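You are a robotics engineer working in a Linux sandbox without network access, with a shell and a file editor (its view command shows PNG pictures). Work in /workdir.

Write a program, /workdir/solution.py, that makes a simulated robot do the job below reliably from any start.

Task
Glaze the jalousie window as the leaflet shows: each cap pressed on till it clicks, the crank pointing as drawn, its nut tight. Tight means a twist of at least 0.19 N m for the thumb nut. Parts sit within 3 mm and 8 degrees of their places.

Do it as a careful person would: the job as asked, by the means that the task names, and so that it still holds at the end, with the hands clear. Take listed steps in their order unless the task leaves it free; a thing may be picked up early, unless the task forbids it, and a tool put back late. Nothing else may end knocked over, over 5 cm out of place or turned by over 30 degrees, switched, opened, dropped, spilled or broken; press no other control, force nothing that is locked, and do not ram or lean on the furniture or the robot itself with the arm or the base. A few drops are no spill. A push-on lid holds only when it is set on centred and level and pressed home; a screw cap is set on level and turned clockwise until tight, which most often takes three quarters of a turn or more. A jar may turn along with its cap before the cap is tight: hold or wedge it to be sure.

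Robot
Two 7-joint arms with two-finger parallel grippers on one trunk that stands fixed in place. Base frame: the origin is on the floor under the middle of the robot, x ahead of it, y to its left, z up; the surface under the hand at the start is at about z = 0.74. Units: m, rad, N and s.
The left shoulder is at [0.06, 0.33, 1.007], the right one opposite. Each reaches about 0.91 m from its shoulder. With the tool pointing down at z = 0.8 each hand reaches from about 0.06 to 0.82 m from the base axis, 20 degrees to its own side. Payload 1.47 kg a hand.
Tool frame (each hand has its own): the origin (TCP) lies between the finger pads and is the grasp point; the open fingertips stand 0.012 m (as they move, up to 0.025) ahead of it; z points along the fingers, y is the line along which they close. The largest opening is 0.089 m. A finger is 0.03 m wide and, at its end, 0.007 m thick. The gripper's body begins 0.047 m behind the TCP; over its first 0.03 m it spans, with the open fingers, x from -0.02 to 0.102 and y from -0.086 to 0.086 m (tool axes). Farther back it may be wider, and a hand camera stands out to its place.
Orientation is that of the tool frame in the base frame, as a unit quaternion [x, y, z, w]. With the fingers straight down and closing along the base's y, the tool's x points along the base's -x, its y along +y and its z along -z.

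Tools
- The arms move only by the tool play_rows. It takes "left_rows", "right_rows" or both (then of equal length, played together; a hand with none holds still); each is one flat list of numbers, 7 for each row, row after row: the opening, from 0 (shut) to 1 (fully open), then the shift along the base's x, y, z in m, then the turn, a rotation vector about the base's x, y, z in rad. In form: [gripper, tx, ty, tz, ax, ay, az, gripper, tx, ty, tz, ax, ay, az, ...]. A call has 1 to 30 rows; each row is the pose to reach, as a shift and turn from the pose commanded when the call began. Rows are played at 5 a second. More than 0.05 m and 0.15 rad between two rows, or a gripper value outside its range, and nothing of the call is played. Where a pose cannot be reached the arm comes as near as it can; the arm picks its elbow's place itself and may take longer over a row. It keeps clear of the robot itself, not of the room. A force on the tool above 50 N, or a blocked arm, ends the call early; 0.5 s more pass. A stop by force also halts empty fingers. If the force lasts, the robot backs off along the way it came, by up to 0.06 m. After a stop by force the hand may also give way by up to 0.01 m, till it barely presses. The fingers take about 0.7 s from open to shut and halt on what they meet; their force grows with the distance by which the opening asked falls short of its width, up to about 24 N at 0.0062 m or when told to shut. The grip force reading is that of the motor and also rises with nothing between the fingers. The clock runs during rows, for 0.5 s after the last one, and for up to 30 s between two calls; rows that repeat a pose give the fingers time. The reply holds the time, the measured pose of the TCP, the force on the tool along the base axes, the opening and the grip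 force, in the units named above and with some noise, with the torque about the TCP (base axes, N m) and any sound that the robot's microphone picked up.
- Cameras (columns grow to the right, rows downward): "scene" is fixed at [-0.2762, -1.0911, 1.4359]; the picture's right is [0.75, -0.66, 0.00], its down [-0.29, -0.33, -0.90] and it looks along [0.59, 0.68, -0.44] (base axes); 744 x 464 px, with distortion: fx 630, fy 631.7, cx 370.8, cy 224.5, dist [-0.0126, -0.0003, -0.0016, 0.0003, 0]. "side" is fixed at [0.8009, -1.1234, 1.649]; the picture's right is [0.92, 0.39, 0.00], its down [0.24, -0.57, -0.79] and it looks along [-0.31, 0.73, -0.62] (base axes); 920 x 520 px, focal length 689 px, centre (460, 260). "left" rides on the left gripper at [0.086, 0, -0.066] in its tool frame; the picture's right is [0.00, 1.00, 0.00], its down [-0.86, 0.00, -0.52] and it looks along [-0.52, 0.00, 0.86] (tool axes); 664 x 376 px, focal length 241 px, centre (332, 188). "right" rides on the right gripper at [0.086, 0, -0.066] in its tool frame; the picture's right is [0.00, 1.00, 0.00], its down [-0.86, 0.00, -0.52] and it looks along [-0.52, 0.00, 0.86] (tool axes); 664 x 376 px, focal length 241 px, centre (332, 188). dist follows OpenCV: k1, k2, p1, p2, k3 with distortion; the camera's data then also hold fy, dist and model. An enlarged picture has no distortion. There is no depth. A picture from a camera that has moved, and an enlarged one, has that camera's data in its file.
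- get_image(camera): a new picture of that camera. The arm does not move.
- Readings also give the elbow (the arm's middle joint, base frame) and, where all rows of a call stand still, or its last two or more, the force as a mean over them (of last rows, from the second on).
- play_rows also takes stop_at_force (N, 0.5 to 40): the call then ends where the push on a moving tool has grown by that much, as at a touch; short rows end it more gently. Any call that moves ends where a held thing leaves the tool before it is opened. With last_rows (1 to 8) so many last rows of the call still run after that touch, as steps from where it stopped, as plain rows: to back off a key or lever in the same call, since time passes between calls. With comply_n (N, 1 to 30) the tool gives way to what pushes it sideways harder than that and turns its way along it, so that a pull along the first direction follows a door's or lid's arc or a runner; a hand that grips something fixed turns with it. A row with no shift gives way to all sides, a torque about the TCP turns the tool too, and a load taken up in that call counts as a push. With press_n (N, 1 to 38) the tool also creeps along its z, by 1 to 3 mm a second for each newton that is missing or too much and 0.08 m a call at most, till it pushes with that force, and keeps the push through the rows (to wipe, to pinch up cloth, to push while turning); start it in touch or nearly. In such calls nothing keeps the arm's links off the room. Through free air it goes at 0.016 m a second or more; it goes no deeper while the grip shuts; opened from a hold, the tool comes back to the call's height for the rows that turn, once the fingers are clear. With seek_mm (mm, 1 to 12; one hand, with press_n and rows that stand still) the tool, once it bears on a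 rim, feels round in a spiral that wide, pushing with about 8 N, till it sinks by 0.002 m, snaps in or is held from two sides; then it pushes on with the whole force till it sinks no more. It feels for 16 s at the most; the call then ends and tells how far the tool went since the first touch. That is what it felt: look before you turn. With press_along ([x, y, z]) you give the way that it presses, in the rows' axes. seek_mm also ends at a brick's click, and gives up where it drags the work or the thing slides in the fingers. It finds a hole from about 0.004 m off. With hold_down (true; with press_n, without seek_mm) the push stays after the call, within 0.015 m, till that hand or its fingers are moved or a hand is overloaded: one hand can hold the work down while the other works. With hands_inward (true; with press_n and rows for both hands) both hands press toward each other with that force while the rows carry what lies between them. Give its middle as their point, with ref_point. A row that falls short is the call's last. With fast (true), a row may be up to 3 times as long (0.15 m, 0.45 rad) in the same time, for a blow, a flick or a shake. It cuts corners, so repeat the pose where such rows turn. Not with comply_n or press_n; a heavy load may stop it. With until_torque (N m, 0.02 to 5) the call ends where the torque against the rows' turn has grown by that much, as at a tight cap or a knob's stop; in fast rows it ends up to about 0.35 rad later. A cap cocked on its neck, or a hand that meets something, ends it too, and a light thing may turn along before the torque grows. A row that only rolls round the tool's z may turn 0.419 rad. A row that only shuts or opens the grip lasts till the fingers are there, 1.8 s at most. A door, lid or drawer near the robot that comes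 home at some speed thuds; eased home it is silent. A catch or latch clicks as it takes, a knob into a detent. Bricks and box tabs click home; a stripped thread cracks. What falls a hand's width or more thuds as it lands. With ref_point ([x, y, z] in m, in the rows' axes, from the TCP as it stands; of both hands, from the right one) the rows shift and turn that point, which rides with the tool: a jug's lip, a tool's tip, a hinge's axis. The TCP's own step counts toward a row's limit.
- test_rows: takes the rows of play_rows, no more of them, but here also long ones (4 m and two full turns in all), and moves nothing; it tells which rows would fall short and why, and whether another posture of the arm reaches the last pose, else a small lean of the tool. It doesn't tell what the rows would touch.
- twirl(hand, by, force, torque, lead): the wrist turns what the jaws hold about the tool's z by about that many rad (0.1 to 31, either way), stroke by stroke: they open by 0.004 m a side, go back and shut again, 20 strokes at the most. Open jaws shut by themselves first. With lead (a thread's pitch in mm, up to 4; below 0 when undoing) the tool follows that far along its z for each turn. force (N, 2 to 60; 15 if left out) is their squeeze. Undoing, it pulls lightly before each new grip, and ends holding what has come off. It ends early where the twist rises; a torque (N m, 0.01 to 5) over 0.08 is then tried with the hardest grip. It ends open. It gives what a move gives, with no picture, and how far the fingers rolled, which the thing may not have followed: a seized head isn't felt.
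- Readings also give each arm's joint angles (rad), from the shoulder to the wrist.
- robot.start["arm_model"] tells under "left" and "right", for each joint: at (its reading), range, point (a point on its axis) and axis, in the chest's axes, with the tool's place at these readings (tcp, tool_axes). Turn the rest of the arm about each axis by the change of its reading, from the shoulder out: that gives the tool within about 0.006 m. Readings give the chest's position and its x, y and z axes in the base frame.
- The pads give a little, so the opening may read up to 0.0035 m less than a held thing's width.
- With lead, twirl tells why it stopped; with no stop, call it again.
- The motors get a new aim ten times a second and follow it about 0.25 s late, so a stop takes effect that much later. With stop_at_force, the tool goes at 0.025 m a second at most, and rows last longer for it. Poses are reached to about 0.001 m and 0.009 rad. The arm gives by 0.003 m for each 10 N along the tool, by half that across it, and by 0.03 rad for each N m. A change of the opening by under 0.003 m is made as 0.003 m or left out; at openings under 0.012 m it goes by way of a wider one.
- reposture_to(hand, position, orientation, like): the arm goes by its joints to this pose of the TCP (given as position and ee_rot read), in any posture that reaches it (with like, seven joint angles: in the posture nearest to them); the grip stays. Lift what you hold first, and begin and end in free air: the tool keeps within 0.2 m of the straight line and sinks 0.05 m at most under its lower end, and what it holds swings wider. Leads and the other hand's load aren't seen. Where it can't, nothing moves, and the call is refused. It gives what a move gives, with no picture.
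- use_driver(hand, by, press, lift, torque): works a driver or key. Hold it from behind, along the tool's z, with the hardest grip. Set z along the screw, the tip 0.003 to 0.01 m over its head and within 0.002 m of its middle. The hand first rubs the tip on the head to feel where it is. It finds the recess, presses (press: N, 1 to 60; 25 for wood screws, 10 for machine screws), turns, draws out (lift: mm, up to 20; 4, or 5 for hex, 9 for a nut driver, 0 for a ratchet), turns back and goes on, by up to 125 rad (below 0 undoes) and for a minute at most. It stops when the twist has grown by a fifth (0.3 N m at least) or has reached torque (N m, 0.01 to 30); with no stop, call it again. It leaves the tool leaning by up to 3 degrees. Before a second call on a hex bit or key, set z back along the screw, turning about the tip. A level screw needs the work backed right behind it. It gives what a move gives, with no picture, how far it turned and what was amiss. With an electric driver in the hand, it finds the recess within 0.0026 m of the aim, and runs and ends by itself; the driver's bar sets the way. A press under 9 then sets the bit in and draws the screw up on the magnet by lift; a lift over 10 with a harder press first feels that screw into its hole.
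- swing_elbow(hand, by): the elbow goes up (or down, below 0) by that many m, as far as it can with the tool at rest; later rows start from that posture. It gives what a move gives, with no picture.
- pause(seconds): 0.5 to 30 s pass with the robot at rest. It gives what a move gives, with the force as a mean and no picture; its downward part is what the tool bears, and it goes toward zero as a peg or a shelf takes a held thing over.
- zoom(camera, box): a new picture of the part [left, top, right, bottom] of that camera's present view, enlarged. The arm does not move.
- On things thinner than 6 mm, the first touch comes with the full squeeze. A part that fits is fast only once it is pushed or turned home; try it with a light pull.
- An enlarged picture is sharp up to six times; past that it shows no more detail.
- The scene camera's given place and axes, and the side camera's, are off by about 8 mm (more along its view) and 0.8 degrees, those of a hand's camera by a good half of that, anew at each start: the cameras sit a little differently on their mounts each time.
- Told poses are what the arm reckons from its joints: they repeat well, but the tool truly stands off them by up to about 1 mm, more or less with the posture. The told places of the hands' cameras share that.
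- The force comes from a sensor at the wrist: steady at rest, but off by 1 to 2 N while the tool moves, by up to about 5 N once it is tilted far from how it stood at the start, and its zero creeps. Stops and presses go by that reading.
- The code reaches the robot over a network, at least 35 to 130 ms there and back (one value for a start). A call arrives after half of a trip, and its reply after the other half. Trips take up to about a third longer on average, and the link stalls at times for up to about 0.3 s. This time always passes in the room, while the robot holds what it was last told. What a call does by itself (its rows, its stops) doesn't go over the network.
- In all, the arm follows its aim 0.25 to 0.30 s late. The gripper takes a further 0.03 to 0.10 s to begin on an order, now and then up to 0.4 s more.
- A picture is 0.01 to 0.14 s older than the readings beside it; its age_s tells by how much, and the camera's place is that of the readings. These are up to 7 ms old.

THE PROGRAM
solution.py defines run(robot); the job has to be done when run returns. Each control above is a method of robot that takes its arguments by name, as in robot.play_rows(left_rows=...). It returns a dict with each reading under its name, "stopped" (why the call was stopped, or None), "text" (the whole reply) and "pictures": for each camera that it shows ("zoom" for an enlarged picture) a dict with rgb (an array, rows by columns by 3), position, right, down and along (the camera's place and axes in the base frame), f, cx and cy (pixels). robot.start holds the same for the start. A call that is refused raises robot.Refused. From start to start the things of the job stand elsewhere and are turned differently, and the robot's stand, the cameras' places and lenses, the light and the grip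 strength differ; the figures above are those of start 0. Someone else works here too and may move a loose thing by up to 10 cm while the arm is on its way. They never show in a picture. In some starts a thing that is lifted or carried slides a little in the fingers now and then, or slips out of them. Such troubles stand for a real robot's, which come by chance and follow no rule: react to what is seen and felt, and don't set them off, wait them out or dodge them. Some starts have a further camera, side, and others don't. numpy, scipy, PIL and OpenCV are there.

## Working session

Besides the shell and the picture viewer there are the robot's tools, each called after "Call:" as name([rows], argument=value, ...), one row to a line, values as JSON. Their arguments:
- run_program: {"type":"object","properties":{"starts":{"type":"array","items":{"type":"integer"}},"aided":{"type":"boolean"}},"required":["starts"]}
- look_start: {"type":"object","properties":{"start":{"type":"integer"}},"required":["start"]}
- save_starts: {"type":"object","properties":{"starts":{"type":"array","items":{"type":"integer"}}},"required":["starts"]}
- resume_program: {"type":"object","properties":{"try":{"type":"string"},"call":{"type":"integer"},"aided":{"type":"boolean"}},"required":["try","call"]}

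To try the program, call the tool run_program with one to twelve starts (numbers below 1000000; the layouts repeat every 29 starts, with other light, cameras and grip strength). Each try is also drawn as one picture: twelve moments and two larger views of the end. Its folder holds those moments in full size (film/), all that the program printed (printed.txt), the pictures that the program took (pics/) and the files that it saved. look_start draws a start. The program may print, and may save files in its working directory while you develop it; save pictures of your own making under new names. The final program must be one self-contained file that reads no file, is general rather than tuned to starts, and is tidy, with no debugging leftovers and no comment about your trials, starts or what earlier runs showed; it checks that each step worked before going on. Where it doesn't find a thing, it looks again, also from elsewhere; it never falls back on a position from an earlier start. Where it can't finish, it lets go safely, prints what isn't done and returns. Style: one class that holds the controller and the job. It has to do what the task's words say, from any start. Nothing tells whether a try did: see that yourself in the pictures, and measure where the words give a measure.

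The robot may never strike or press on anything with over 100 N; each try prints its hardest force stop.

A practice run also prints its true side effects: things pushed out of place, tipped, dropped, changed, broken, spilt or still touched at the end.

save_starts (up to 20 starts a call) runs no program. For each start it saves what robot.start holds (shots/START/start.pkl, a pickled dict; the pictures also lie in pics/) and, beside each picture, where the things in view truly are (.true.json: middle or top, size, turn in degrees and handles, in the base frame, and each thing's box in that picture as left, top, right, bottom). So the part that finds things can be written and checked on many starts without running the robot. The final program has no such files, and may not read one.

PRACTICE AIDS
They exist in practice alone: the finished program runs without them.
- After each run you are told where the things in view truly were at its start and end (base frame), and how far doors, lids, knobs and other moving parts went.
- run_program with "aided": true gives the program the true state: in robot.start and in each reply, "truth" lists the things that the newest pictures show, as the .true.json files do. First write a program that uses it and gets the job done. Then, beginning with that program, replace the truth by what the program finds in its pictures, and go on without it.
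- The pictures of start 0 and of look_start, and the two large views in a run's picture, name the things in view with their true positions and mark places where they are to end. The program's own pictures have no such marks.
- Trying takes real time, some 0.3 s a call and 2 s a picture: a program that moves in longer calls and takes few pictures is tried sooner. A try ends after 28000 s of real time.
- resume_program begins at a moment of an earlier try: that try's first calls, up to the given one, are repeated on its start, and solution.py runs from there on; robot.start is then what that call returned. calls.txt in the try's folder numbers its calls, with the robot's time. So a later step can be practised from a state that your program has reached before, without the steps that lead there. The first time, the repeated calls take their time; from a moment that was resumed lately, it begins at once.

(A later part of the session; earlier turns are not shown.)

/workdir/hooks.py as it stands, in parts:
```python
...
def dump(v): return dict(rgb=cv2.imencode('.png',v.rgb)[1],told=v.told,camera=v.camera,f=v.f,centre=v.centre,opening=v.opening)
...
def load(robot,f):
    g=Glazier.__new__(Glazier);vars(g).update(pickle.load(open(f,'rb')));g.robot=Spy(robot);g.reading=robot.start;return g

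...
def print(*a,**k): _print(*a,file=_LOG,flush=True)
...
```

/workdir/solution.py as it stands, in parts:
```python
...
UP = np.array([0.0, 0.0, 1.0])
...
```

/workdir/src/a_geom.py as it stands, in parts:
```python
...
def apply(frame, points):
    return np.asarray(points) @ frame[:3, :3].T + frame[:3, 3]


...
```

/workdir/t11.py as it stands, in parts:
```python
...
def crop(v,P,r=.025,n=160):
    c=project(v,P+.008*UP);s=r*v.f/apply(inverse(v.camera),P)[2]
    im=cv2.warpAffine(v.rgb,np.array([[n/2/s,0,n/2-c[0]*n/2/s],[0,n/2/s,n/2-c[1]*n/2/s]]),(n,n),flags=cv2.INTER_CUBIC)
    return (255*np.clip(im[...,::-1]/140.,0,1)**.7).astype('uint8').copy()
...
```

```bash
cd /workdir; sed -n 1,330p src/f_job.py
```

```text
    # ------------------------------------------------------------ planning

    def seat_room(self, hand, held, width, seats, relief):
        """Of these places for a held part, the one that leaves the hand most room, and that room."""
        tools = [seat @ inverse(held) for seat in seats]
        rooms = [hand_room(relief, tool, width + 0.008) if self.reaches(hand, tool) else 0 for tool in tools]
        return seats[int(np.argmax(rooms))], max(rooms)

    def shuns(self, tool):
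        """Whether the hand has had trouble at about this pose."""
        return any(distance(tool, other) < 0.008 and abs(tool - other).max() < 0.25 for other in self.shunned)

    def plan_grasp(self, hand, part, relief, suits=lambda g: True, limit=np.inf):
        """The best grasp, cheaper than limit, that the hand reaches, has room for, and that suits what follows."""
        best = None
        if np.linalg.norm(part.place[:3, 3] - self.shoulder[hand]) > 0.97:
            return None
        for g in grasps(part.kind, part.lie):
            if g.cost >= limit:
                break
            tool = part.place @ g.tool
            if not (self.reaches(hand, tool) and suits(g)) or self.shuns(tool):
                continue
            for gap, penalty in ((0.007, 0), (0.004, 1), (0.0025, 3)):
                cost = g.cost + penalty + 0.1 * abs(self.wrist_roll(hand, tool)) + (np.inf, 9, 3, 0.7, 0)[
                    hand_room(relief, tool, g.across + 2 * gap)]
                if cost < limit:
                    best, limit = Record(hand=hand, part=part, grasp=g, opening=g.across + 2 * gap, cost=cost), cost
        return best

    def suiting(self, hand, kind, seats, relief):
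        """A test of whether a grasp lets the hand put the part on one of the seats."""
        known = {}

        def suits(g):
            if kind == "nut" and (g.pitch or g.slide):
                return False
            if g.pitch > 45 * DEG or abs(g.slide) > 0.005 or g.floor > 0.005 or abs(g.skew) > 15 * DEG:
                return False
            key = g.held.round(4).tobytes()
            if key not in known:
                known[key] = self.seat_room(hand, g.held, g.width, seats, relief)[1] >= 2
            return known[key]
        return suits

    def plan_direct(self, parts, seats):
        """The best way to take one of the parts so that it can go straight to one of the seats, or None."""
        best = None
        for part in parts:
            relief = self.relief(part)
            for hand in ("right", "left"):
                best = self.plan_grasp(hand, part, relief, self.suiting(hand, part.kind, seats, relief),
                                       6 if best is None else best.cost - 0.3) or best
        return best

    def plan_any(self, parts):
        plans = [self.plan_grasp(hand, part, self.relief(part)) for part in parts for hand in SIDE]
        return min(filter(None, plans), key=lambda p: p.cost + 4 * (p.hand == "left"), default=None)

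    def drags(self, part, relief):
        """The ways in which the shut fingertips can slide a part over the table, toward the open first."""
        points = apply(part.place, SHAPES[part.kind].points)
        open_table = cv2.distanceTransform((relief[0] <= 1000 * self.table).astype(np.uint8), cv2.DIST_L2, 5)

        def clearance(way):
            return min(0.03, open_table[tuple(relief_cells(points + way).T)].min() / 1000)

        def fits(hand, g, way, least):
            tools = [shift(*k * way) @ part.place @ g.tool for k in np.linspace(1, 0, 1 + int(np.linalg.norm(way) / 0.012))]
            return self.reaches(hand, tools[0]) and all(hand_room(relief, tool, 0) >= least for tool in tools)

        holds = list(islice(((hand, g) for g, hand in product(fingertip_holds(part.kind, part.lie), ("right", "left"))
                             if not self.shuns(part.place @ g.tool) and fits(hand, g, 0 * UP, 1)), 100))
        ways = [length * turn(z=k * 22.5 * DEG)[0] for length, k in product((0.015, 0.03, 0.055), range(16))]
        for way in sorted(ways, key=lambda way: 0.1 * way[1] + 0.03 * np.linalg.norm(way) - clearance(way)):
            if all(clearance(k * way) > min(clearance(0 * UP), 0.004) for k in (0.25, 0.5, 0.75, 1)):
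                yield from islice((Record(hand=hand, part=part, grasp=g, opening=0.0, way=way)
                                   for least, (hand, g) in product((3, 2, 1), holds) if fits(hand, g, way, least)), 1)

    def plan_drag(self, part, limit):
        """The way to slide a part after which it is gripped best, at a cost under limit; or None."""
        relief, best = self.relief(part), None
        for drag in islice(self.drags(part, relief), 20):
            if best is None and limit == np.inf:
                best = drag
            there = Record(kind=part.kind, place=shift(*drag.way) @ part.place, lie=part.lie)
            for hand in ("right", "left"):
                plan = self.plan_grasp(hand, there, relief, limit=limit - 1)
                if plan is not None:
                    best, limit = drag, plan.cost
        return best

    def free_places(self, hand, relief):
        """Places on the open table where the hand can set its part down, the roomiest and nearest first."""
        part = self.load[hand]
        half = 0.029 * (part.kind == "crank")
        spots = [(x, y) for x, y in product(np.arange(half - 0.135, 0.2, 0.02), np.arange(-0.54, 0.55, 0.02)) if abs(y) > 0.25]
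        for margin in (0.036, 0.022):
            patch = grid([half + margin, margin, 0], 9) + 0.002 * UP
            for x, y in sorted(spots, key=lambda s: np.hypot(s[0] + 0.04, s[1] + 0.2)):
                for yaw in np.array([0, 180, 30, -150, -30, 150, 60, -120, 90, -90, -60, 120]) * DEG:
                    middle = self.frame @ flat(x, y, 0, yaw)
                    place = middle @ shift(-half)
                    if room(relief, apply(middle, patch)) and self.seat_room(hand, part.held, part.width, [place], relief)[1] >= 3:
                        yield place

    def free_place(self, hand, seats=None):
        """A free place for the hand's part, if possible one from which it can be taken for the seats; or None."""
        relief, kind = self.relief(), self.load[hand].kind
        if seats is not None:
            tests = {h: self.suiting(h, kind, seats, relief) for h in SIDE}
            for place in islice(self.free_places(hand, relief), 300):
                if any(self.plan_grasp(h, Record(kind=kind, place=place, lie=0), relief, tests[h], 3.5) for h in SIDE):
                    return place
        return next(self.free_places(hand, relief), None)

    # ------------------------------------------------------------ taking and setting down

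    def forget(self, part):
        for parts in (self.loose, self.racked, self.fitted):
            parts[:] = [p for p in parts if p is not part]

    def come_down(self, plan):
        """Checks that the part still lies there and brings the fingers down to it; returns the part's place."""
        hand, part, g = plan.hand, plan.part, plan.grasp
        self.make_way(OTHER[hand])
        self.grip[hand] = plan.opening / WIDEST
        screens, relief, tool = self.solids(part), self.relief(part), part.place @ g.tool
        points = apply(part.place, SHAPES[part.kind].points)
        points = points[points[:, 2] > self.table + 0.01]
        hovers = [p for p in (raised(tool, h) for h in (0.035, 0.06, 0.09, 0.12, 0.16)) if hand_room(relief, p, plan.opening) >= 3]
        clear = [p for p in hovers if blocked(points, (p @ CAMERA_MOUNT)[:3, 3],
                                              screens + moved(p, finger_solids(plan.opening, 0.003))).mean() < 0.2]
        self.travel(hand, clear[0] if clear else self.overhead(hand, points.mean(0), 0.28))
        view = self.look_at(hand, part.kind, part.place)
        found = fit_lying(view, part.kind, part.place, screens, 0.005)
        if found.merit < 0.19 or share_in_sight(view, part.kind, found) < 0.3 or distance(found.place, part.place) > 0.005:
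            raise Trouble(f"a {part.kind} is no longer where it lay")
        tool = found.place @ g.tool
        if not clear:
            self.travel(hand, raised(tool, 0.16))
        self.settle(hand, raised(tool, 0.035 if hand_room(relief, tool, plan.opening) >= 3 else self.tool(hand)[2, 3] - tool[2, 3]))
        if self.feel(hand, tool, 5) and self.tool(hand)[2, 3] > tool[2, 3] + 0.003:
            self.shunned.append(tool)
            raise Trouble(f"the fingers touched something on the way down to a {part.kind}")
        return found.place

    def take(self, plan, ready=False):
        """Grips a part that lies on the table and lifts it off; ready tells that the grasp suits the part's seat."""
        hand, part, g = plan.hand, plan.part, plan.grasp
        tool = self.come_down(plan) @ g.tool
        held = inverse(self.tool(hand)) @ tool @ g.held
        self.set_grip(hand, 0)
        width = self.opening(hand)
        if not g.width - 0.005 < width < g.across + 0.004:
            self.set_grip(hand, plan.opening)
            self.shunned.append(tool)
            raise Trouble(f"the fingers did not shut on the {part.kind}")
        held[1, 3] = g.held[1, 3]
        square = width < g.width + 0.0013
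        self.forget(part)
        self.load[hand] = Record(kind=part.kind, held=held, width=g.width if square else width, origin=self.tool(hand),
                                 ready=ready and square, troubles=0)
        self.move(hand, raised(self.tool(hand), 0.03))

    def drag(self, plan):
        """Slides a part over the table, with the shut fingertips pressed on its top."""
        hand, place = plan.hand, self.come_down(plan)
        start = self.tool(hand)
        self.play(hand, [shift(*part * plan.way) @ start for part in np.clip(np.arange(-6, 16) / 14, 0, 1)],
                  press_n=4, press_along=[0, 0, -1])
        self.forget(plan.part)
        self.last_seen.append(place[:3, 3] + plan.way)
        self.scan(hand, self.last_seen[-1], 0.33)

    def take_any(self, wanted):
        """Takes a wanted part in whatever way is best, sliding it into the open first if need be."""
        for drags_left in (3, 2, 1, 0):
            parts = list(filter(wanted, self.loose))
            plan = self.plan_any(parts)
            cost = np.inf if plan is None else plan.cost
            drag = drags_left and cost > 5 and next(filter(None, (self.plan_drag(part, cost) for part in parts)), None)
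            if not drag:
                break
            self.drag(drag)
        if plan is None:
            raise Trouble("no part that is needed is in sight and in reach")
        self.take(plan)

    def check_load(self, hand, view):
        """Measures how the small part sits between the fingers."""
        part, tool = self.load[hand], self.tool(hand)
        place = tool @ part.held
        view.screens = moved(tool, finger_solids(part.width, -0.0008))
        pads = tool @ shift(z=tip_of(part.width) - 0.006)
        shape = SHAPES[part.kind]
        shape = Record(**{**vars(shape), "crease": shape.crease & (part.kind != "cap")})
        sigmas = {"cap": [0.002, 0.0005, 0.002, 0.004, 0.04, 0.004], "crank": [0.002, 0.0005, 0.002, 0.015, 0.04, 0.03],
                  "nut": [0.002, 0.00005, 0.001, 0.005, 0.03, 0]}[part.kind]
        found = fit([view], shape, place, sigmas, (0.005, 0.002, 0.001, 0.0006),
                    tries=grid([0.004, 0, 0.004, 0, 0.15, 0], 7), pivot=pads)
        if found.merit < (0.08 if part.kind == "nut" else 0.15):
            raise Trouble(f"the {part.kind} does not sit in the fingers as it should")
        part.held = inverse(tool) @ found.place

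    def height(self, hand, seat):
        """How far the held part is over its seat."""
        return (self.tool(hand) @ self.load[hand].held)[2, 3] - seat[2, 3]

    def lower(self, hand, seat, height, force, step=0.001):
        """Lowers the held part toward this height over its seat, till it bears; returns the height that it got to."""
        self.feel(hand, raised(seat, height) @ inverse(self.load[hand].held), force, step)
        return self.height(hand, seat)

    def let_go(self, hand, rise=0.035):
        """Opens the fingers a little and takes the hand up off what it held."""
        self.load.pop(hand, None)
        self.set_grip(hand, max(0.02, self.opening(hand) + 0.011))
        self.move(hand, raised(self.tool(hand), rise))

    def put_back(self, hand):
        """Takes the held part back to where it came from."""
        origin, rise = self.load[hand].origin, 0.04 + 0.07 * self.carries_slat(hand)
        self.travel(hand, raised(origin, rise))
        self.feel(hand, origin, 4)
        self.last_seen.append(origin[:3, 3])
        self.let_go(hand, rise)

    def set_down(self, hand, seats=None):
        """Puts the small part in the hand on the open table, and looks from aside how it has come to lie."""
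        part = self.load[hand]
        for _ in range(3):
            place = self.free_place(hand, seats)
            if place is None:
                break
            self.travel(hand, raised(place, 0.04) @ inverse(part.held))
            if self.lower(hand, place, -0.008, 2.5, 0.002) < 0.012:
                aside = unit(self.tool(hand)[:3, 0] * (1, 1, 0))
                self.last_seen.append(place[:3, 3])
                self.let_go(hand)
                self.scan(hand, place[:3, 3] - np.copysign(0.1, aside[0]) * aside, 0.33)
                return
            self.obstacles.append(rod(*(self.tool(hand) @ part.held)[:2, 3], (self.table, self.table + 0.035), 0.04))
        self.put_back(hand)
        raise Trouble(f"there is no free place for the {part.kind}")

    def shut_in(self, part):
        """Whether the part lies in or behind the frame, where the slats would keep the hand from it."""
        x, y, _ = apply(inverse(self.frame), part.place[:3, 3])
        return x > -FRAME_HALF[0] and abs(y) < FRAME_HALF[1]

    def clear_frame(self):
        """Moves the small parts that the slats would shut in to the open table."""
        while self.load or any(map(self.shut_in, self.loose)):
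            if not self.load:
                self.take_any(self.shut_in)
            self.set_down(*self.load)

    def fitted_at(self, kind, place):
        return next((part for part in self.fitted if part.kind == kind and distance(part.place, place) < 0.01), None)

    # ------------------------------------------------------------ slats

    def take_slat(self, colour, seat):
        """Lifts a slat of this colour out of the holder with the left hand, gripped so that it can go on to seat."""
        slat = next(s for s in self.racked if s.colour == colour)
        for pitch in np.arange(20, 46, 5) * DEG:
            g = grasp(0, 0, pitch, 0, SLAT_HEIGHT - 0.041, 0.006)
            if all(self.stretch("left", raised(p, 0.14) @ g.tool) < ARM_STRETCH - 0.005 for p in (slat.place, seat)):
                break
        self.grip["left"] = 0.021 / WIDEST
        self.travel("left", raised(slat.place, 0.11) @ g.tool)
        view = self.look("left")
        found = fit([view], SHAPES["slat"], slat.place, [0.004, 0.004, 0.0005, 0.01, 0.002, 0.02], (0.006, 0.003, 0.0015),
                    self.solids(slat), grid([0.005, 0.004, 0, 0, 0, 0.02], 5), slat.place @ shift(z=SLAT_HEIGHT))
        if found.merit < 0.25 or distance(found.place, slat.place) > 0.008 or slat_colour(view, found.place) != colour:
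            raise Trouble(f"the {colour} slat is no longer where it stood")
        place = flat(*apply(found.place, (0, 0, SLAT_HEIGHT))[:2], slat.place[2, 3], yaw_of(found.place))
        self.settle("left", raised(place, 0.05) @ g.tool)
        if self.feel("left", place @ g.tool, 5):
            raise Trouble("the fingers touched something on the way down to a slat")
        self.set_grip("left", 0)
        if not 0.002 < self.opening("left") < 0.009:
            self.set_grip("left", 0.021)
            raise Trouble("the fingers did not shut on the slat")
        self.forget(slat)
        self.load["left"] = Record(kind="slat", held=g.held, width=0.006, origin=self.tool("left"), offset=slat.offset,
                                   troubles=0)
        self.move("left", raised(self.tool("left"), 0.05), step=0.015)

    def slat_from_side(self, place, sags=(0, 0.012, 0.024, 0.036)):
        """Where the right camera, from the side, sees a slat that is about one of the sags under place.

        The result is relative to the frame; None if no slat shows there.
        """
        view = self.look("right", apply(place, list(product((-0.135, 0.135), (0,), (-0.04, 0.11)))))
        view.screens += moved(self.tool("left"), [*finger_solids(self.opening("left"), 0.003), *HAND_BODY])
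        frame = self.sight_frame([view], place)
        guesses = [raised(frame @ inverse(self.frame) @ place, -sag) for sag in sags]
        found = max((fit([view], SHAPES["slat"], guess, [0.006, 0.001, 0.008, 0.005, 0.08, 0.005], (0.016, 0.005, 0.002),
                         moved(frame, FRAME_BULK), grid([0.008, 0, 0.008, 0, 0.1, 0], 9), guess @ shift(z=0.08))
                     for guess in guesses), key=lambda f: f.merit)
        return inverse(frame) @ found.place if found.merit > 0.2 else None

    def locate_slat(self, frame):
        """Measures how the slat hangs in the fingers; frame is where the left hand finds the frame."""
        slat = self.load["left"]
        seen = self.slat_from_side(self.frame @ inverse(frame) @ self.tool("left") @ slat.held)
        if seen is None:
            raise Trouble("the slat does not sit in the fingers as it should")
        known = inverse(frame) @ self.tool("left") @ slat.held
        known[:3, :3] = known[:3, :3] @ turn(y=rotation_between(known, seen)[1])
        known[(0, 2), 3] = seen[(0, 2), 3]
        slat.held = inverse(self.tool("left")) @ frame @ known

    def feel_in(self, slot):
        """Lines the slat up over its slot by both cameras, and lowers it down the clips' channels till it stands."""
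        slat, over, mouth = self.load["left"], shift(0, SLOTS[slot], CLIP_TOP), CLIP_TOP - SLAT_SEAT
        self.travel("left", self.frame @ raised(over, 0.045) @ inverse(slat.held))
        frame = self.sight_frame([self.look("left")], self.frame @ over)
        for height in (0.014, 0.006):
            self.locate_slat(frame)
            if self.feel("left", frame @ raised(over, height) @ inverse(slat.held), 6, 0.005):
                raise Trouble("the slat has met the clips before it was lined up")
        self.settle("left", frame @ raised(over, 0.006) @ inverse(slat.held))
        seat = frame @ shift(0, SLOTS[slot], SLAT_SEAT)
        if self.lower("left", seat, mouth - 0.012, 5, 0.002) > mouth - 0.009:
            raise Trouble("the slat does not go into the clips")
        self.lower("left", seat, 0.008, 10, 0.005)
```

```bash
cd /workdir; sed -n 330,620p src/f_job.py
```

```text
        self.lower("left", seat, 0.008, 10, 0.005)
        for force in (5, 10, 15):
            self.lower("left", seat, -0.006, force, 0.0015)
            self.locate_slat(frame)
            if self.height("left", seat) < 0.002:
                return
        raise Trouble("the slat does not go down its slot")

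    def fit_slat(self, slot):
        """Takes a slat to its slot and puts it in, with the right camera watching from the side."""
        seat = self.frame @ shift(0, SLOTS[slot], SLAT_SEAT)
        axes = turn(x=40 * DEG) @ upright(0, CAMERA_SLANT)
        if not self.carries_slat("left"):
            self.clear_frame()
        if self.tool("left")[1, 3] < seat[1, 3] - 0.01:
            self.make_way("left")
        self.grip["right"] = 1.0
        self.travel("right", self.frame @ pose((0, SLOTS[slot] - 0.33, 0.33) - axes @ CAMERA_MOUNT[:3, 3], axes))
        if not self.fitted_at("slat", seat):
            if not self.load:
                self.take_slat(SLAT_COLOURS[slot], seat)
            offset = self.load["left"].offset
            try:
                self.feel_in(slot)
            except Slip as slip:
                print(f"{slip}; it may have dropped into its slot")
            self.fitted.append(Record(kind="slat", place=seat, offset=offset))
            self.let_go("left", 0.09)
        seen = self.slat_from_side(seat, [0])
        if seen is None or distance(self.frame @ seen, seat) > 0.004:
            self.forget(self.fitted_at("slat", seat))
            raise Trouble("the slat does not stand in its slot")

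    # ------------------------------------------------------------ caps, crank and nut

    def fetch(self, kind, seats):
        """Takes a part so that it can go on one of the seats; returns the hand.

        A part that cannot be taken that way where and how it lies is first set down anew.
        """
        for _ in range(8):
            if not self.load:
                plan = self.plan_direct([part for part in self.loose if part.kind == kind and not part.lie], seats)
                if plan is None:
                    self.take_any(lambda part: part.kind == kind)
                else:
                    self.take(plan, ready=True)
            hand, = self.load
            if self.load[hand].ready:
                return hand
            self.set_down(hand, seats)
        raise Trouble(f"the {kind} cannot be gripped the right way")

    def aim(self, hand, seats, shape, mount, top):
        """Holds the part beside the shape that stands at mount, top high, and measures both; returns its seat."""
        part, relief = self.load[hand], self.relief()
        seat = self.seat_room(hand, part.held, part.width, seats, relief)[0]
        over = raised(seat, self.table + top + 0.012 - seat[2, 3]) @ inverse(part.held)
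        points = apply(mount, shape.points)
        tip = np.array([*seat[:2, 3], self.table + top])

        def hidden(tool):
            screens = moved(tool @ part.held, SHAPES[part.kind].solids) + moved(tool, finger_solids(part.width))
            return (blocked(points[points[:, 2] > tip[2] - 0.02], (tool @ CAMERA_MOUNT)[:3, 3], screens).mean().round(1)
                    + (hand_room(relief, tool, part.width) < 3))

        self.travel(hand, min((shift(*x * unit(over[:2, 0]) + y * over[:2, 1]) @ over
                               for x, y in ((-0.026, 0), (-0.015, 0.024), (-0.015, -0.024), (0, 0))), key=hidden))
        frame = self.sight_frame([self.look(hand)], pose(tip))
        corners = apply(self.tool(hand) @ part.held, SHAPES[part.kind].points)
        view = self.look(hand, np.vstack([*(corners + offset for offset in grid([0.006] * 3, 2)), tip + grid([0.018, 0.018, 0], 2)]))
        self.check_load(hand, view)
        correction = frame @ inverse(self.frame)
        screens = [s for p in self.fitted for s in moved(correction @ p.place, SHAPES[p.kind].solids)]
        screens += moved(self.tool(hand) @ part.held, SHAPES[part.kind].solids)
        found = fit([view], shape, correction @ mount, [0.001, 0.001, 0.0003, 0.002, 0.002, 0.002], (0.003, 0.001, 0.0006),
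                    screens, grid([0.0015, 0.0015, 0, 0, 0, 0], 5), pose(tip))
        return (found.place @ inverse(mount) if found.merit > 0.15 else correction) @ seat

    def put_on(self, hand, seat, rim, force, near):
        """Puts the held part on over a rim that high above its seat, and lets go; returns it as a fitted part.

        Where it bears, it is pressed with force and felt round till it clicks or, unless it is a cap, is near its seat.
        """
        part, clicks = self.load[hand], self.clicks
        try:
            self.settle(hand, raised(seat, rim + 0.004) @ inverse(part.held))
            height = self.lower(hand, seat, -0.004, 3)
            for _ in range(3):
                if self.clicks > clicks or height < near and part.kind != "cap":
                    break
                self.play(hand, [self.tool(hand)] * 8, press_n=force, seek_mm=3, press_along=[0, 0, -1])
                height = self.height(hand, seat)
            if self.clicks == clicks and height > near:
                raise Trouble(f"the {part.kind} does not go on")
            seat = flat(*(self.tool(hand) @ part.held)[:2, 3], seat[2, 3], yaw_of(seat))
        except Slip as slip:
            print(f"{slip}; it may have dropped into place")
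        self.fitted.append(Record(kind=part.kind, place=seat, hand=hand, tool=seat @ inverse(part.held), clicks_before=clicks))
        self.let_go(hand)
        return self.fitted[-1]

    def confirm(self, part):
        """Looks whether a part is on the window where it was left; returns its place."""
        hand, over = part.hand, raised(part.tool, 0.04)
        self.grip[hand] = 0.036 / WIDEST
        if distance(self.tool(hand), over) > 0.012:
            self.make_way(OTHER[hand])
            self.travel(hand, over)
        elif self.opening(hand) < 0.028:
            self.move(hand, over)
        view = self.look_at(hand, part.kind, part.place)
        screens = [s for p in self.fitted if p is not part and p.kind != "slat" for s in moved(p.place, SHAPES[p.kind].solids)]
        found = fit([view], SHAPES[part.kind], part.place, [0.002, 0.002, 0.004, 0.05, 0.08, 0.05 * (part.kind != "nut")],
                    (0.005, 0.002, 0.001), screens, grid([0.002, 0.002, 0.006, 0, 0.1 * (part.kind == "crank"), 0], 5))
        if found.merit < 0.17:
            self.forget(part)
            raise Trouble(f"the {part.kind} is not where it was put")
        return found.place

    def press_home(self, cap):
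        """Presses a cap down with the tips of the shut fingers, till it clicks or bears a hard push at its seat."""
        hand, relief = cap.hand, self.relief(cap)
        top = apply(cap.place, (0, 0, CAP_HEIGHT))
        for pitch, heading in product(np.arange(0, 41, 10) * DEG, np.array([0, 45, -45, 90, -90]) * DEG):
            axes = upright(heading, pitch)
            tool = pose(top - axes @ (-0.013 * (pitch > 0), 0, tip_of(0)), axes)
            if self.reaches(hand, tool) and hand_room(relief, raised(tool, 0.002), 0) >= 2:
                self.grip[hand] = 0.0
                self.travel(hand, raised(tool, 0.015))
                self.feel(hand, raised(tool, -0.02), 24, 0.0012)
                depth = tool[2, 3] - self.tool(hand)[2, 3]
                self.move(hand, raised(tool, 0.03))
                if depth > 0.005:
                    self.forget(cap)
                if self.clicks > cap.clicks_before or -0.001 < depth < 0.005:
                    return
                break
        raise Trouble("the cap has not clicked")

    def fit_cap(self, side, slot):
        """Sets a cap on its clip and presses it till it clicks."""
        mount = self.frame @ shift(0, SLOTS[slot])
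        place = mount @ shift(side * CLIP_X, 0, CAP_SEAT)
        cap = self.fitted_at("cap", place)
        if cap is None:
            seats = [place, place @ flat(0, 0, 0, np.pi)]
            hand = self.fetch("cap", seats)
            cap = self.put_on(hand, self.aim(hand, seats, CLIPS[side], mount, CLIP_TOP), CLIP_TOP - CAP_SEAT, 16, 0.004)
        self.confirm(cap)
        if self.clicks == cap.clicks_before:
            self.press_home(cap)
            self.confirm(cap)

    def fit_crank(self):
        """Sets the crank on the spindle's hexagon, pointing as drawn."""
        place = self.frame @ flat(*SPINDLE, CRANK_SEAT, CRANK_YAW)
        crank = self.fitted_at("crank", place)
        if crank is None:
            hand = self.fetch("crank", [place])
            crank = self.put_on(hand, self.aim(hand, [place], STEM, self.frame, SPINDLE_TOP), SPINDLE_TOP - CRANK_SEAT, 10, 0.003)
        self.confirm(crank)

    def roll(self, hand, angle, step=0.41, **options):
        """Turns the upright tool clockwise on the spot; returns why it stopped."""
        here, count = self.tool(hand), int(abs(angle) / step) + 1
        return self.play(hand, [pose(here[:3, 3], turn(z=-angle * part) @ here[:3, :3])
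                                for part in np.arange(1, count + 1) / count], **options)

    def new_hold(self, hand, point, joint):
        """Opens the fingers round the nut, rolls back till the wrist is at this angle, and shuts them again."""
        self.set_grip(hand, 0.034)
        self.roll(hand, joint + SIDE[hand] * self.reading[hand + "_joint angles"][6])
        self.settle(hand, flat(*point, lean_and_spin(self.tool(hand)[:3, :3])[1]) @ pose(axes=FINGERS_DOWN))
        self.set_grip(hand, 0)
        if abs(self.opening(hand) - 0.024) > 0.004:
            raise Trouble("the fingers did not shut on the nut")

    def run_nut_down(self, hand, point):
        """Turns the nut down, stroke by stroke, till it bears on the crank."""
        for _ in range(20):
            self.new_hold(hand, point, -2.2)
            if self.roll(hand, 4.4, until_torque=0.08):
                return
        raise Trouble("the nut turns without coming tight")

    def twist_nut(self, hand, point, torque):
        """Takes a new hold and turns slowly; returns whether the twist has risen to torque."""
        self.new_hold(hand, point, 0)
        return "torque" in (self.roll(hand, 1.2, 0.045, until_torque=torque) or "")

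    def fit_nut(self):
        """Sets the nut on the spindle and turns it down till it is tight."""
        seats = [self.frame @ flat(*SPINDLE, NUT_SEAT, k * 30 * DEG) for k in range(12)]
        nut = self.fitted_at("nut", seats[0])
        if nut is None:
            hand = self.fetch("nut", seats)
            nut = self.put_on(hand, self.aim(hand, seats, STEM, self.frame, SPINDLE_TOP), SPINDLE_TOP - NUT_SEAT, 6, 0.008)
        self.confirm(nut)
        hand, point = nut.hand, nut.place[:3, 3] + 0.029 * UP
        if self.feel(hand, pose(point, self.tool(hand)[:3, :3]), 5):
            raise Trouble("the fingers touched something on the way down to the nut")
        self.run_nut_down(hand, point)
        for _ in range(3):
            tight = self.twist_nut(hand, point, NUT_AIM)
        tight = tight or self.twist_nut(hand, point, NUT_TIGHT + 0.02)
        nut.tool = self.tool(hand)
        self.let_go(hand)
        if self.confirm(nut)[2, 3] > nut.place[2, 3] + 0.005 or not tight:
            raise Trouble("the nut is not tight")

    # ------------------------------------------------------------ the job

    def raise_hands(self):
        """Lifts both hands off the work, and takes an empty one out of the other's way."""
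        for hand in SIDE:
            if hand not in self.load and not self.grip[hand]:
                self.set_grip(hand, self.opening(hand) + 0.012)
            height = self.travel_level(hand) - self.tool(hand)[2, 3]
            if height > 0.005:
                self.feel(hand, raised(self.tool(hand), height), 20, 0.01)
        for hand in sorted(set(SIDE) - set(self.load), key=lambda h: -SIDE[h] * self.tool(h)[1, 3]):
            if SIDE[hand] * (self.tool(hand)[1, 3] - self.tool(OTHER[hand])[1, 3]) < 0.3:
                self.make_way(hand)

    def recover(self):
        """After trouble: gives up a hold that has failed too often, and forgets where the loose things lie."""
        self.raise_hands()
        for hand, part in list(self.load.items()):
            part.troubles += 1
            if part.kind == "slat" and part.troubles > 2:
                self.put_back(hand)
            elif part.kind != "slat" and part.troubles > 1:
                self.set_down(hand)
        if not self.load:
            self.last_seen = [part.place[:3, 3] for part in self.loose] + self.last_seen
            self.loose, self.racked, self.obstacles = [], [], []

    def take_stock(self):
        """Looks for whatever is not known."""
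        if self.frame is None:
            self.find_window()
        if not self.load:
            if self.count("slat") < len(SLOTS):
                self.find_slats()
            self.survey()

    def clear_hands(self):
        """Puts back what is still held and takes both hands away from the window."""
        self.raise_hands()
        for hand in list(self.load):
            self.put_back(hand)
        for hand in SIDE:
            self.make_way(hand)

    def attempt(self, task, step):
        """Does a step, anew after trouble; returns whether it is done."""
        for tried in range(8):
            try:
                if tried:
                    self.recover()
                self.take_stock()
                step()
                return True
            except (Trouble, self.robot.Refused) as trouble:
                print(f"{task}: {trouble}")
        return False

    def glaze(self):
        steps = [("clearing the frame", self.clear_frame)]
        steps += [(f"slat {slot + 1}", partial(self.fit_slat, slot)) for slot in range(len(SLOTS))]
        steps += [(f"{'far' if side > 0 else 'near'} cap {slot + 1}", partial(self.fit_cap, side, slot))
                  for side in CAP_SIDES for slot in range(len(SLOTS))]
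        steps += [("the crank", self.fit_crank), ("the thumb nut", self.fit_nut)]
        while steps and self.attempt(*steps[0]):
            steps.pop(0)
        for _ in range(3):
            try:
                self.clear_hands()
                break
            except (Trouble, self.robot.Refused) as trouble:
                print(f"clearing the hands: {trouble}")
        print("Not done: " + ", ".join(task for task, _ in steps) if steps else "The window is glazed.")
```

```bash
cd /workdir; cat hooks.py full.py t11.py t12.py t15.py t16.py; cat lg sm mk.sh; ls -la /tmp/*.pkl
```

```text
# ================= development hooks
import os,time,pickle,sys,traceback
np.set_printoptions(precision=1,suppress=True,linewidth=200)
DEV=Record(n=0,t0=time.time(),views=[],g=None,calls=0,verbose=False)
def mm(T): return np.r_[T[:3,3]*1e3,Rotation.from_matrix(T[:3,:3]).as_rotvec()/DEG].round(1)
def dump(v): return dict(rgb=cv2.imencode('.png',v.rgb)[1],told=v.told,camera=v.camera,f=v.f,centre=v.centre,opening=v.opening)
def show(v,items,tag):
    im=(255*(v.rgb[...,::-1]/255.)**.7).astype('uint8').copy()
    for m,T,*scr in items:
        for u in project(v,apply(T,m.points[visible(v,m,T,*scr)])): cv2.circle(im,tuple((u*16).astype(int)),12,(0,0,255),-1,cv2.LINE_AA,4)
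    cv2.putText(im,tag,(4,16),0,.55,(255,255,0),2);DEV.n+=1;os.makedirs('fit',exist_ok=True);cv2.imwrite(f'fit/{DEV.n:03d}.jpg',im);return DEV.n
class Spy:
    def __init__(s,r): s.r=r;s.start=r.start;s.Refused=r.Refused
    def __getattr__(s,n):
        def call(**k):
            o=getattr(s.r,n)(**k);DEV.calls+=1
            if n=='test_rows':
                if 'every row is in reach' not in o['text']: print(f'   [{DEV.calls}] test:',o['text'][:200])
            elif n not in('zoom','get_image'):
                if n=='reposture_to': print(f'   [{DEV.calls}] REPOSTURE',o[k['hand']+'_joint angles'])
                snd=[l for l in o['text'].split('\n') if any(w in l.lower() for w in('sound','click','thud','heard','crack','short'))]
                if o.get('stopped') or snd or DEV.verbose or n=='twirl': print(f'   [{DEV.calls}] t={o.get("t")} {n}',{a:b for a,b in k.items() if 'rows' not in a},'STOP' if o.get('stopped') else '',o.get('stopped') or '',(o['text'] if DEV.verbose>1 or n=='twirl' else snd))
            return o
        return call
_recognise=recognise
def recognise(v,kind,spots,scr):
    t=time.time();r=_recognise(v,kind,spots,scr)
    n=show(v,[(SHAPES[kind],r.place,scr)] if r else [],f'{kind} {r and r.lie}')
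    pickle.dump(dict(view=dump(v),kind=kind,spots=spots,screens=scr,vscreens=v.screens),open(f'fit/{n:03d}.pkl','wb'))
    print(f'   part#{n} {kind}',f'lie {r.lie} {mm(r.place)[[0,1,2]]} yaw {yaw_of(r.place@inverse(LIES[kind][r.lie].place))/DEG:.0f}' if r else f'none {mm(spots[0])[:2]}',f'{time.time()-t:.1f}s');return r
def save(g,name):
    pickle.dump({k:v for k,v in vars(g).items() if k not in('robot','reading')},open(f'{name}.pkl','wb'))
    print(f'== {name}: call {DEV.calls} t={g.reading["t"]:.0f} real={time.time()-DEV.t0:.0f}',flush=True)
def load(robot,f):
    g=Glazier.__new__(Glazier);vars(g).update(pickle.load(open(f,'rb')));g.robot=Spy(robot);g.reading=robot.start;return g

_LOG=open('log.txt','w')
_print=print
def print(*a,**k): _print(*a,file=_LOG,flush=True)
_fit=fit
def fit(views,shape,place,sigmas,reaches,screens=(),tries=None,pivot=None):
    r=_fit(views,shape,place,sigmas,reaches,screens,tries,pivot);who=sys._getframe(1).f_code.co_name
    if who=='<genexpr>' and shape is SHAPES['slat']: who='side'
    if who not in('fit_lying','<genexpr>') or who=='fit_lying' and sys._getframe(2).f_code.co_name=='come_down':
        P=place if pivot is None else pivot
        n=show(views[-1],[(shape,r.place,screens)],f'{who} m{r.merit:.2f} n{r.seen}')
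        print(f'   fit#{n} [{DEV.calls}] {who} m{r.merit:.2f} n{r.seen} d',mm(inverse(P)@r.place@inverse(place)@P))
        pickle.dump(dict(views=[dump(v) for v in views],place=place,found=r.place,pivot=pivot,screens=list(screens),vscreens=[v.screens for v in views]),open(f'fit/{n:03d}.pkl','wb'))
    return r
def desc(p):
    g=p.grasp;T=p.part.place@g.tool;return f"{p.part.kind} lie {p.part.lie} skew {g.skew/DEG:.0f} floor {g.floor*1e3:.0f} at {mm(p.part.place)[[0,1,5]]} {p.hand} cost {p.cost:.1f} pitch {g.pitch/DEG:.0f} slide {g.slide*1e3:.0f} w {g.width*1e3:.0f} open {p.opening*1e3:.0f} head {wrap(lean_and_spin(T[:3,:3])[1]+np.pi)/DEG:.0f}"
_take=Glazier.take
def take(s,plan,ready=False):
    print(f' take [{DEV.calls}]','ready' if ready else 'any',desc(plan));_take(s,plan,ready);print('   lifted t=',s.reading['t'],round(s.opening(plan.hand)*1e3,1),s.reading[plan.hand+'_grasp_force'],s.reading[plan.hand+'_force'])
Glazier.take=take
def guarded(f):
    def run(robot):
        try: f(robot)
        except Exception: print(traceback.format_exc());_print(traceback.format_exc()[-300:])
        _print('real',round(time.time()-DEV.t0))
    return run
def truth(g,hand,*names):
    for t in g.robot.get_image(camera=hand).get('truth') or []:
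        if any(n in t['name'] for n in names): print('   truth',t['name'],t['centre'],'yaw',t['yaw'],'tilt',t['tilt'],t['foot_top_z'])
_attempt=Glazier.attempt
def attempt(s,task,step):
    r=_attempt(s,task,step);save(s,task.replace(' ','_'));return r
Glazier.attempt=attempt
DEV.truth=None
_lower=Glazier.lower
def lower(s,hand,seat,height,force,step=.001):
    r=_lower(s,hand,seat,height,force,step)
    if s.load[hand].kind!='slat' or height<0 or r>height+.002: print(f'   [{DEV.calls}] lower to {height*1e3:.1f} f{force} -> {r*1e3:.1f}',mm(inverse(seat)@s.tool(hand)@s.load[hand].held),s.reading[hand+'_force'],'STOP' if s.reading['stopped'] else '')
    return r
Glazier.lower=lower
_drag=Glazier.drag
def drag(s,plan):
    print(f' drag [{DEV.calls}]',plan.hand,plan.part.kind,mm(plan.part.place)[[0,1,5]],plan.way*1e3,round(plan.grasp.cost,2));_drag(s,plan)
Glazier.drag=drag
@guarded
def run(robot):
    Glazier(Spy(robot)).glaze()
import glob,pickle,time,sys,re
exec(''.join(open(f).read() for f in sorted(glob.glob('/workdir/src/[a-f]_*.py'))))
np.set_printoptions(precision=2,suppress=True,linewidth=200)
def undump(d,vs=None):
    rgb=cv2.imdecode(d['rgb'],1);tool=d['told']@inverse(CAMERA_MOUNT)
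    return Record(rgb=rgb,smooth=cv2.GaussianBlur(np.sqrt(255.0*rgb.astype(np.float32)),(0,0),0.8),told=d['told'],camera=d['camera'],tool=tool,f=d['f'],centre=d['centre'],opening=d['opening'],screens=moved(tool,finger_solids(d['opening'],.003)) if vs is None else vs)
def crop(v,P,r=.025,n=160):
    c=project(v,P+.008*UP);s=r*v.f/apply(inverse(v.camera),P)[2]
    im=cv2.warpAffine(v.rgb,np.array([[n/2/s,0,n/2-c[0]*n/2/s],[0,n/2/s,n/2-c[1]*n/2/s]]),(n,n),flags=cv2.INTER_CUBIC)
    return (255*np.clip(im[...,::-1]/140.,0,1)**.7).astype('uint8').copy()
if __name__=='__main__':
    ims=[]
    for d,ns in (('034_start33',(28,29,30,161,169,172)),('034_start35',(26,57,185)),('034_start37',(23,29,30,34,65,90,261,272)),('034_start40',(27,34,49,58)),('034_start43',(21,31,148))):
        for n in ns:
            D=pickle.load(open(f'runs/{d}/fit/{n:03d}.pkl','rb'));v=undump(D['view']);im=crop(v,D['spots'][0][:3,3]);cv2.putText(im,f'{d[-2:]}#{n}',(2,12),0,.45,(255,0,0));ims.append(im)
    for t,P in (('cap0',(.5,-.5)),('cap1',(.5,-.5)),('nut0',(.6,-.52)),('nut1',(.6,-.52))):
        for i in range(4):
            v=undump(pickle.load(open(f'runs/033_start38/{t}_{i}.pkl','rb')));im=crop(v,np.array([*P,.74]));cv2.putText(im,f'{t}_{i}',(2,12),0,.45,(255,0,0));ims.append(im)
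    cv2.imwrite('v/a.png',np.vstack([np.hstack(ims[i*8:i*8+8]) for i in range(5)]))
exec(open('/workdir/t11.py').read().split("if __name__")[0])
def dataset():
    S=[]
    tipped={('33',161):'s',('33',169):'s',('33',172):'s',('35',185):'s',('37',261):'s',('37',272):'s',('40',49):'s',('40',55):'?',('40',58):'u',('40',147):'u',('43',148):'s',('43',31):'s',('37',141):'?'}
    for d in sorted(glob.glob('runs/034_*')):
        for l in open(d+'/log.txt'):
            m=re.match(r'\s+part#(\d+) (\w+) (lie (\d)|none)',l)
            if m:
                D=pickle.load(open(f'{d}/fit/{int(m[1]):03d}.pkl','rb'));k=(d[-2:],int(m[1]))
                S.append(Record(name=f'{k[0]}#{k[1]}',kind=m[2],view=undump(D['view'],D['vscreens']),spots=D['spots'],screens=D['screens'],label='n' if m[3]=='none' else tipped.get(k,'0')))
    for t,P,lab in (('cap0',(.5,-.5),'s'),('cap1',(.5,-.5),'u'),('nut0',(.6,-.52),'s'),('nut1',(.6,-.52),'u')):
        for i in range(4):
            v=undump(pickle.load(open(f'runs/033_start38/{t}_{i}.pkl','rb')));S.append(Record(name=f'{t}_{i}',kind=t[:3],view=v,spots=[flat(*P,.7395,0)],screens=[],label=lab))
    return S
def per_lie(s):
    out=[]
    for rest in LIES[s.kind]:
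        out.append(max((fit_lying(s.view,s.kind,spot@flat(0,0,0,yaw)@rest.place,s.screens) for spot in s.spots for yaw in rest.yaws),key=lambda f:f.merit))
    return out
if __name__=='__main__':
    SHAPES['cap']=model(SHAPES['cap'].solids,.0015)
    for s in dataset():
        if s.kind!='cap': continue
        m=[f.merit for f in per_lie(s)]
        if s.label!='0' or max(m[1:3])>max(m[0],m[3])-.05: print(s.name,s.label,np.array(m))
exec(open('/workdir/t12.py').read().split("if __name__=='__main__':\n    SHAPES")[0])
def closeset():
    S=[]
    for d in sorted(glob.glob('runs/034_*')):
        kind=None
        for l in open(d+'/log.txt'):
            m=re.match(r' (take \[\d+\] \w+|drag \[\d+\] \w+) (\w+)( lie (\d))?',l)
            if m: kind,lie=m[2],m[4]
            m=re.match(r'\s+fit#(\d+) \[\d+\] fit_lying m(\S+)',l)
            if m:
                D=pickle.load(open(f'{d}/fit/{int(m[1]):03d}.pkl','rb'));P=D['place']
                rest=min(LIES[kind],key=lambda r:np.linalg.norm(r.place[2,:3]-P[2,:3]))
                S.append(Record(name=f'{d[-2:]}c{int(m[1])}',kind=kind,view=undump(D['views'][0],D['vscreens'][0]),spots=[P@inverse(rest.place)],screens=D['screens'],label='0',was=lie,merit=m[2]))
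    return S
if __name__=='__main__':
    S=[s for s in closeset() if s.kind=='cap' and (s.was!='0' or float(s.merit)<.42)];ims=[]
    for s in S:
        im=crop(s.view,s.spots[0][:3,3],.024,128);cv2.putText(im,f'{s.name} {s.was} {s.merit}',(2,12),0,.4,(255,0,0));ims.append(im)
    ims+=[0*ims[0]]*(-len(ims)%10);cv2.imwrite('v/a.png',np.vstack([np.hstack(ims[i:i+10]) for i in range(0,len(ims),10)]))
exec(open('/workdir/t15.py').read().split("if __name__=='__main__':\n    S=[s")[0])
S=dataset()+[s for s in closeset() if float(s.merit)>.1]
for s in S:
    if s.name in '33c167 33c170 33c173 35c186 37c262 37c273 43c146 43c149 40c53'.split(): s.label='s'
    if s.name=='40c56': s.label='u'
BARE={k:model(SHAPES[k].solids,.0015 if k=='cap' else .0018) for k in('cap','nut','crank')};FULL=dict(SHAPES);SHAPES.update(BARE)
R=[]
for s in S:
    if s.kind=='crank' or s.label in 'n?': continue
    F=[[fit_lying(s.view,s.kind,spot@flat(0,0,0,yaw)@rest.place,s.screens) for spot in s.spots for yaw in rest.yaws] for rest in LIES[s.kind]]
    R.append((s,F))
pickle.dump([(s.name,[[vars(f) for f in fs] for fs in F]) for s,F in R],open('/tmp/R2.pkl','wb'))
pickle.dump([vars(s) for s,F in R],open('/tmp/S2.pkl','wb'))
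#!/bin/bash
# last log, shortened
d=${1:-$(ls -d /workdir/runs/* | tail -1)}; [ -d "$d" ] || d=$(ls -d /workdir/runs/$1* | tail -1)
sed -e 's/stopped in row \([0-9]*\) ([a-z]* hand): the force on the tool changed by as much as was asked.*got/row \1 force/' -e "s/'stop_at_force'/f/" -e 's/play_rows //' -e 's/  */ /g' -e 's/\[ /[/g' $d/log.txt | cut -c1-${W:-200}
#!/bin/bash
# summary of all logs of a run
for d in /workdir/runs/$1_*; do echo "### $(basename $d)  $(grep '^==' $d/log.txt | tail -1)"; grep -E '^[A-Za-z]|left the tool|thud|crack|50 N|^  twist' $d/log.txt | sed -e 's/; the commanded pose is now the measured one//' -e 's/  */ /g' | cut -c1-${W:-170}; done
#!/bin/bash
cd /workdir; cat src/[a-f]_*.py hooks.py $1 > solution.py; python3 -c "exec(open('/workdir/solution.py').read())" && wc -l solution.py
-rw-r--r-- 1 agent agent   1146924 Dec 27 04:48 /tmp/R.pkl
-rw-r--r-- 1 agent agent   1695787 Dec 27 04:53 /tmp/R2.pkl
-rw-r--r-- 1 agent agent 987945171 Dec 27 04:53 /tmp/S2.pkl
```

```bash
cd /workdir; cat > t17.py <<'E'
exec(open('/workdir/t11.py').read().split("if __name__")[0])
S=[Record(**s) for s in pickle.load(open('/tmp/S2.pkl','rb'))];R=pickle.load(open('/tmp/R2.pkl','rb'))
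for s,(n,F) in zip(S,R): s.F=[[Record(**f) for f in fs] for fs in F]
# slim copy
for s in S: s.view.smooth=None
pickle.dump([{**vars(s),'view':vars(s.view)} for s in S],open('/tmp/S3.pkl','wb'))
ims=[]
sel=[s for s in S if s.label!='0']+[s for s in S if s.label=='0' and s.kind=='nut'][:14]+[s for s in S if s.label=='0' and s.kind=='cap'][::9][:14]
for s in sel:
    b=max((f for fs in s.F for f in fs),key=lambda f:f.merit)
    im=crop(s.view,apply(b.place,.007*UP)*(1,1,0)+.74*UP,.022,128);cv2.putText(im,f'{s.name} {s.label}',(2,12),0,.4,(255,0,0));ims.append(im)
ims+=[0*ims[0]]*(-len(ims)%11);cv2.imwrite('v/a.png',np.vstack([np.hstack(ims[i:i+11]) for i in range(0,len(ims),11)]))
print(len(S),len(sel))
E
rm -f v/a.png; python3 t17.py
```

```text
261 65
```

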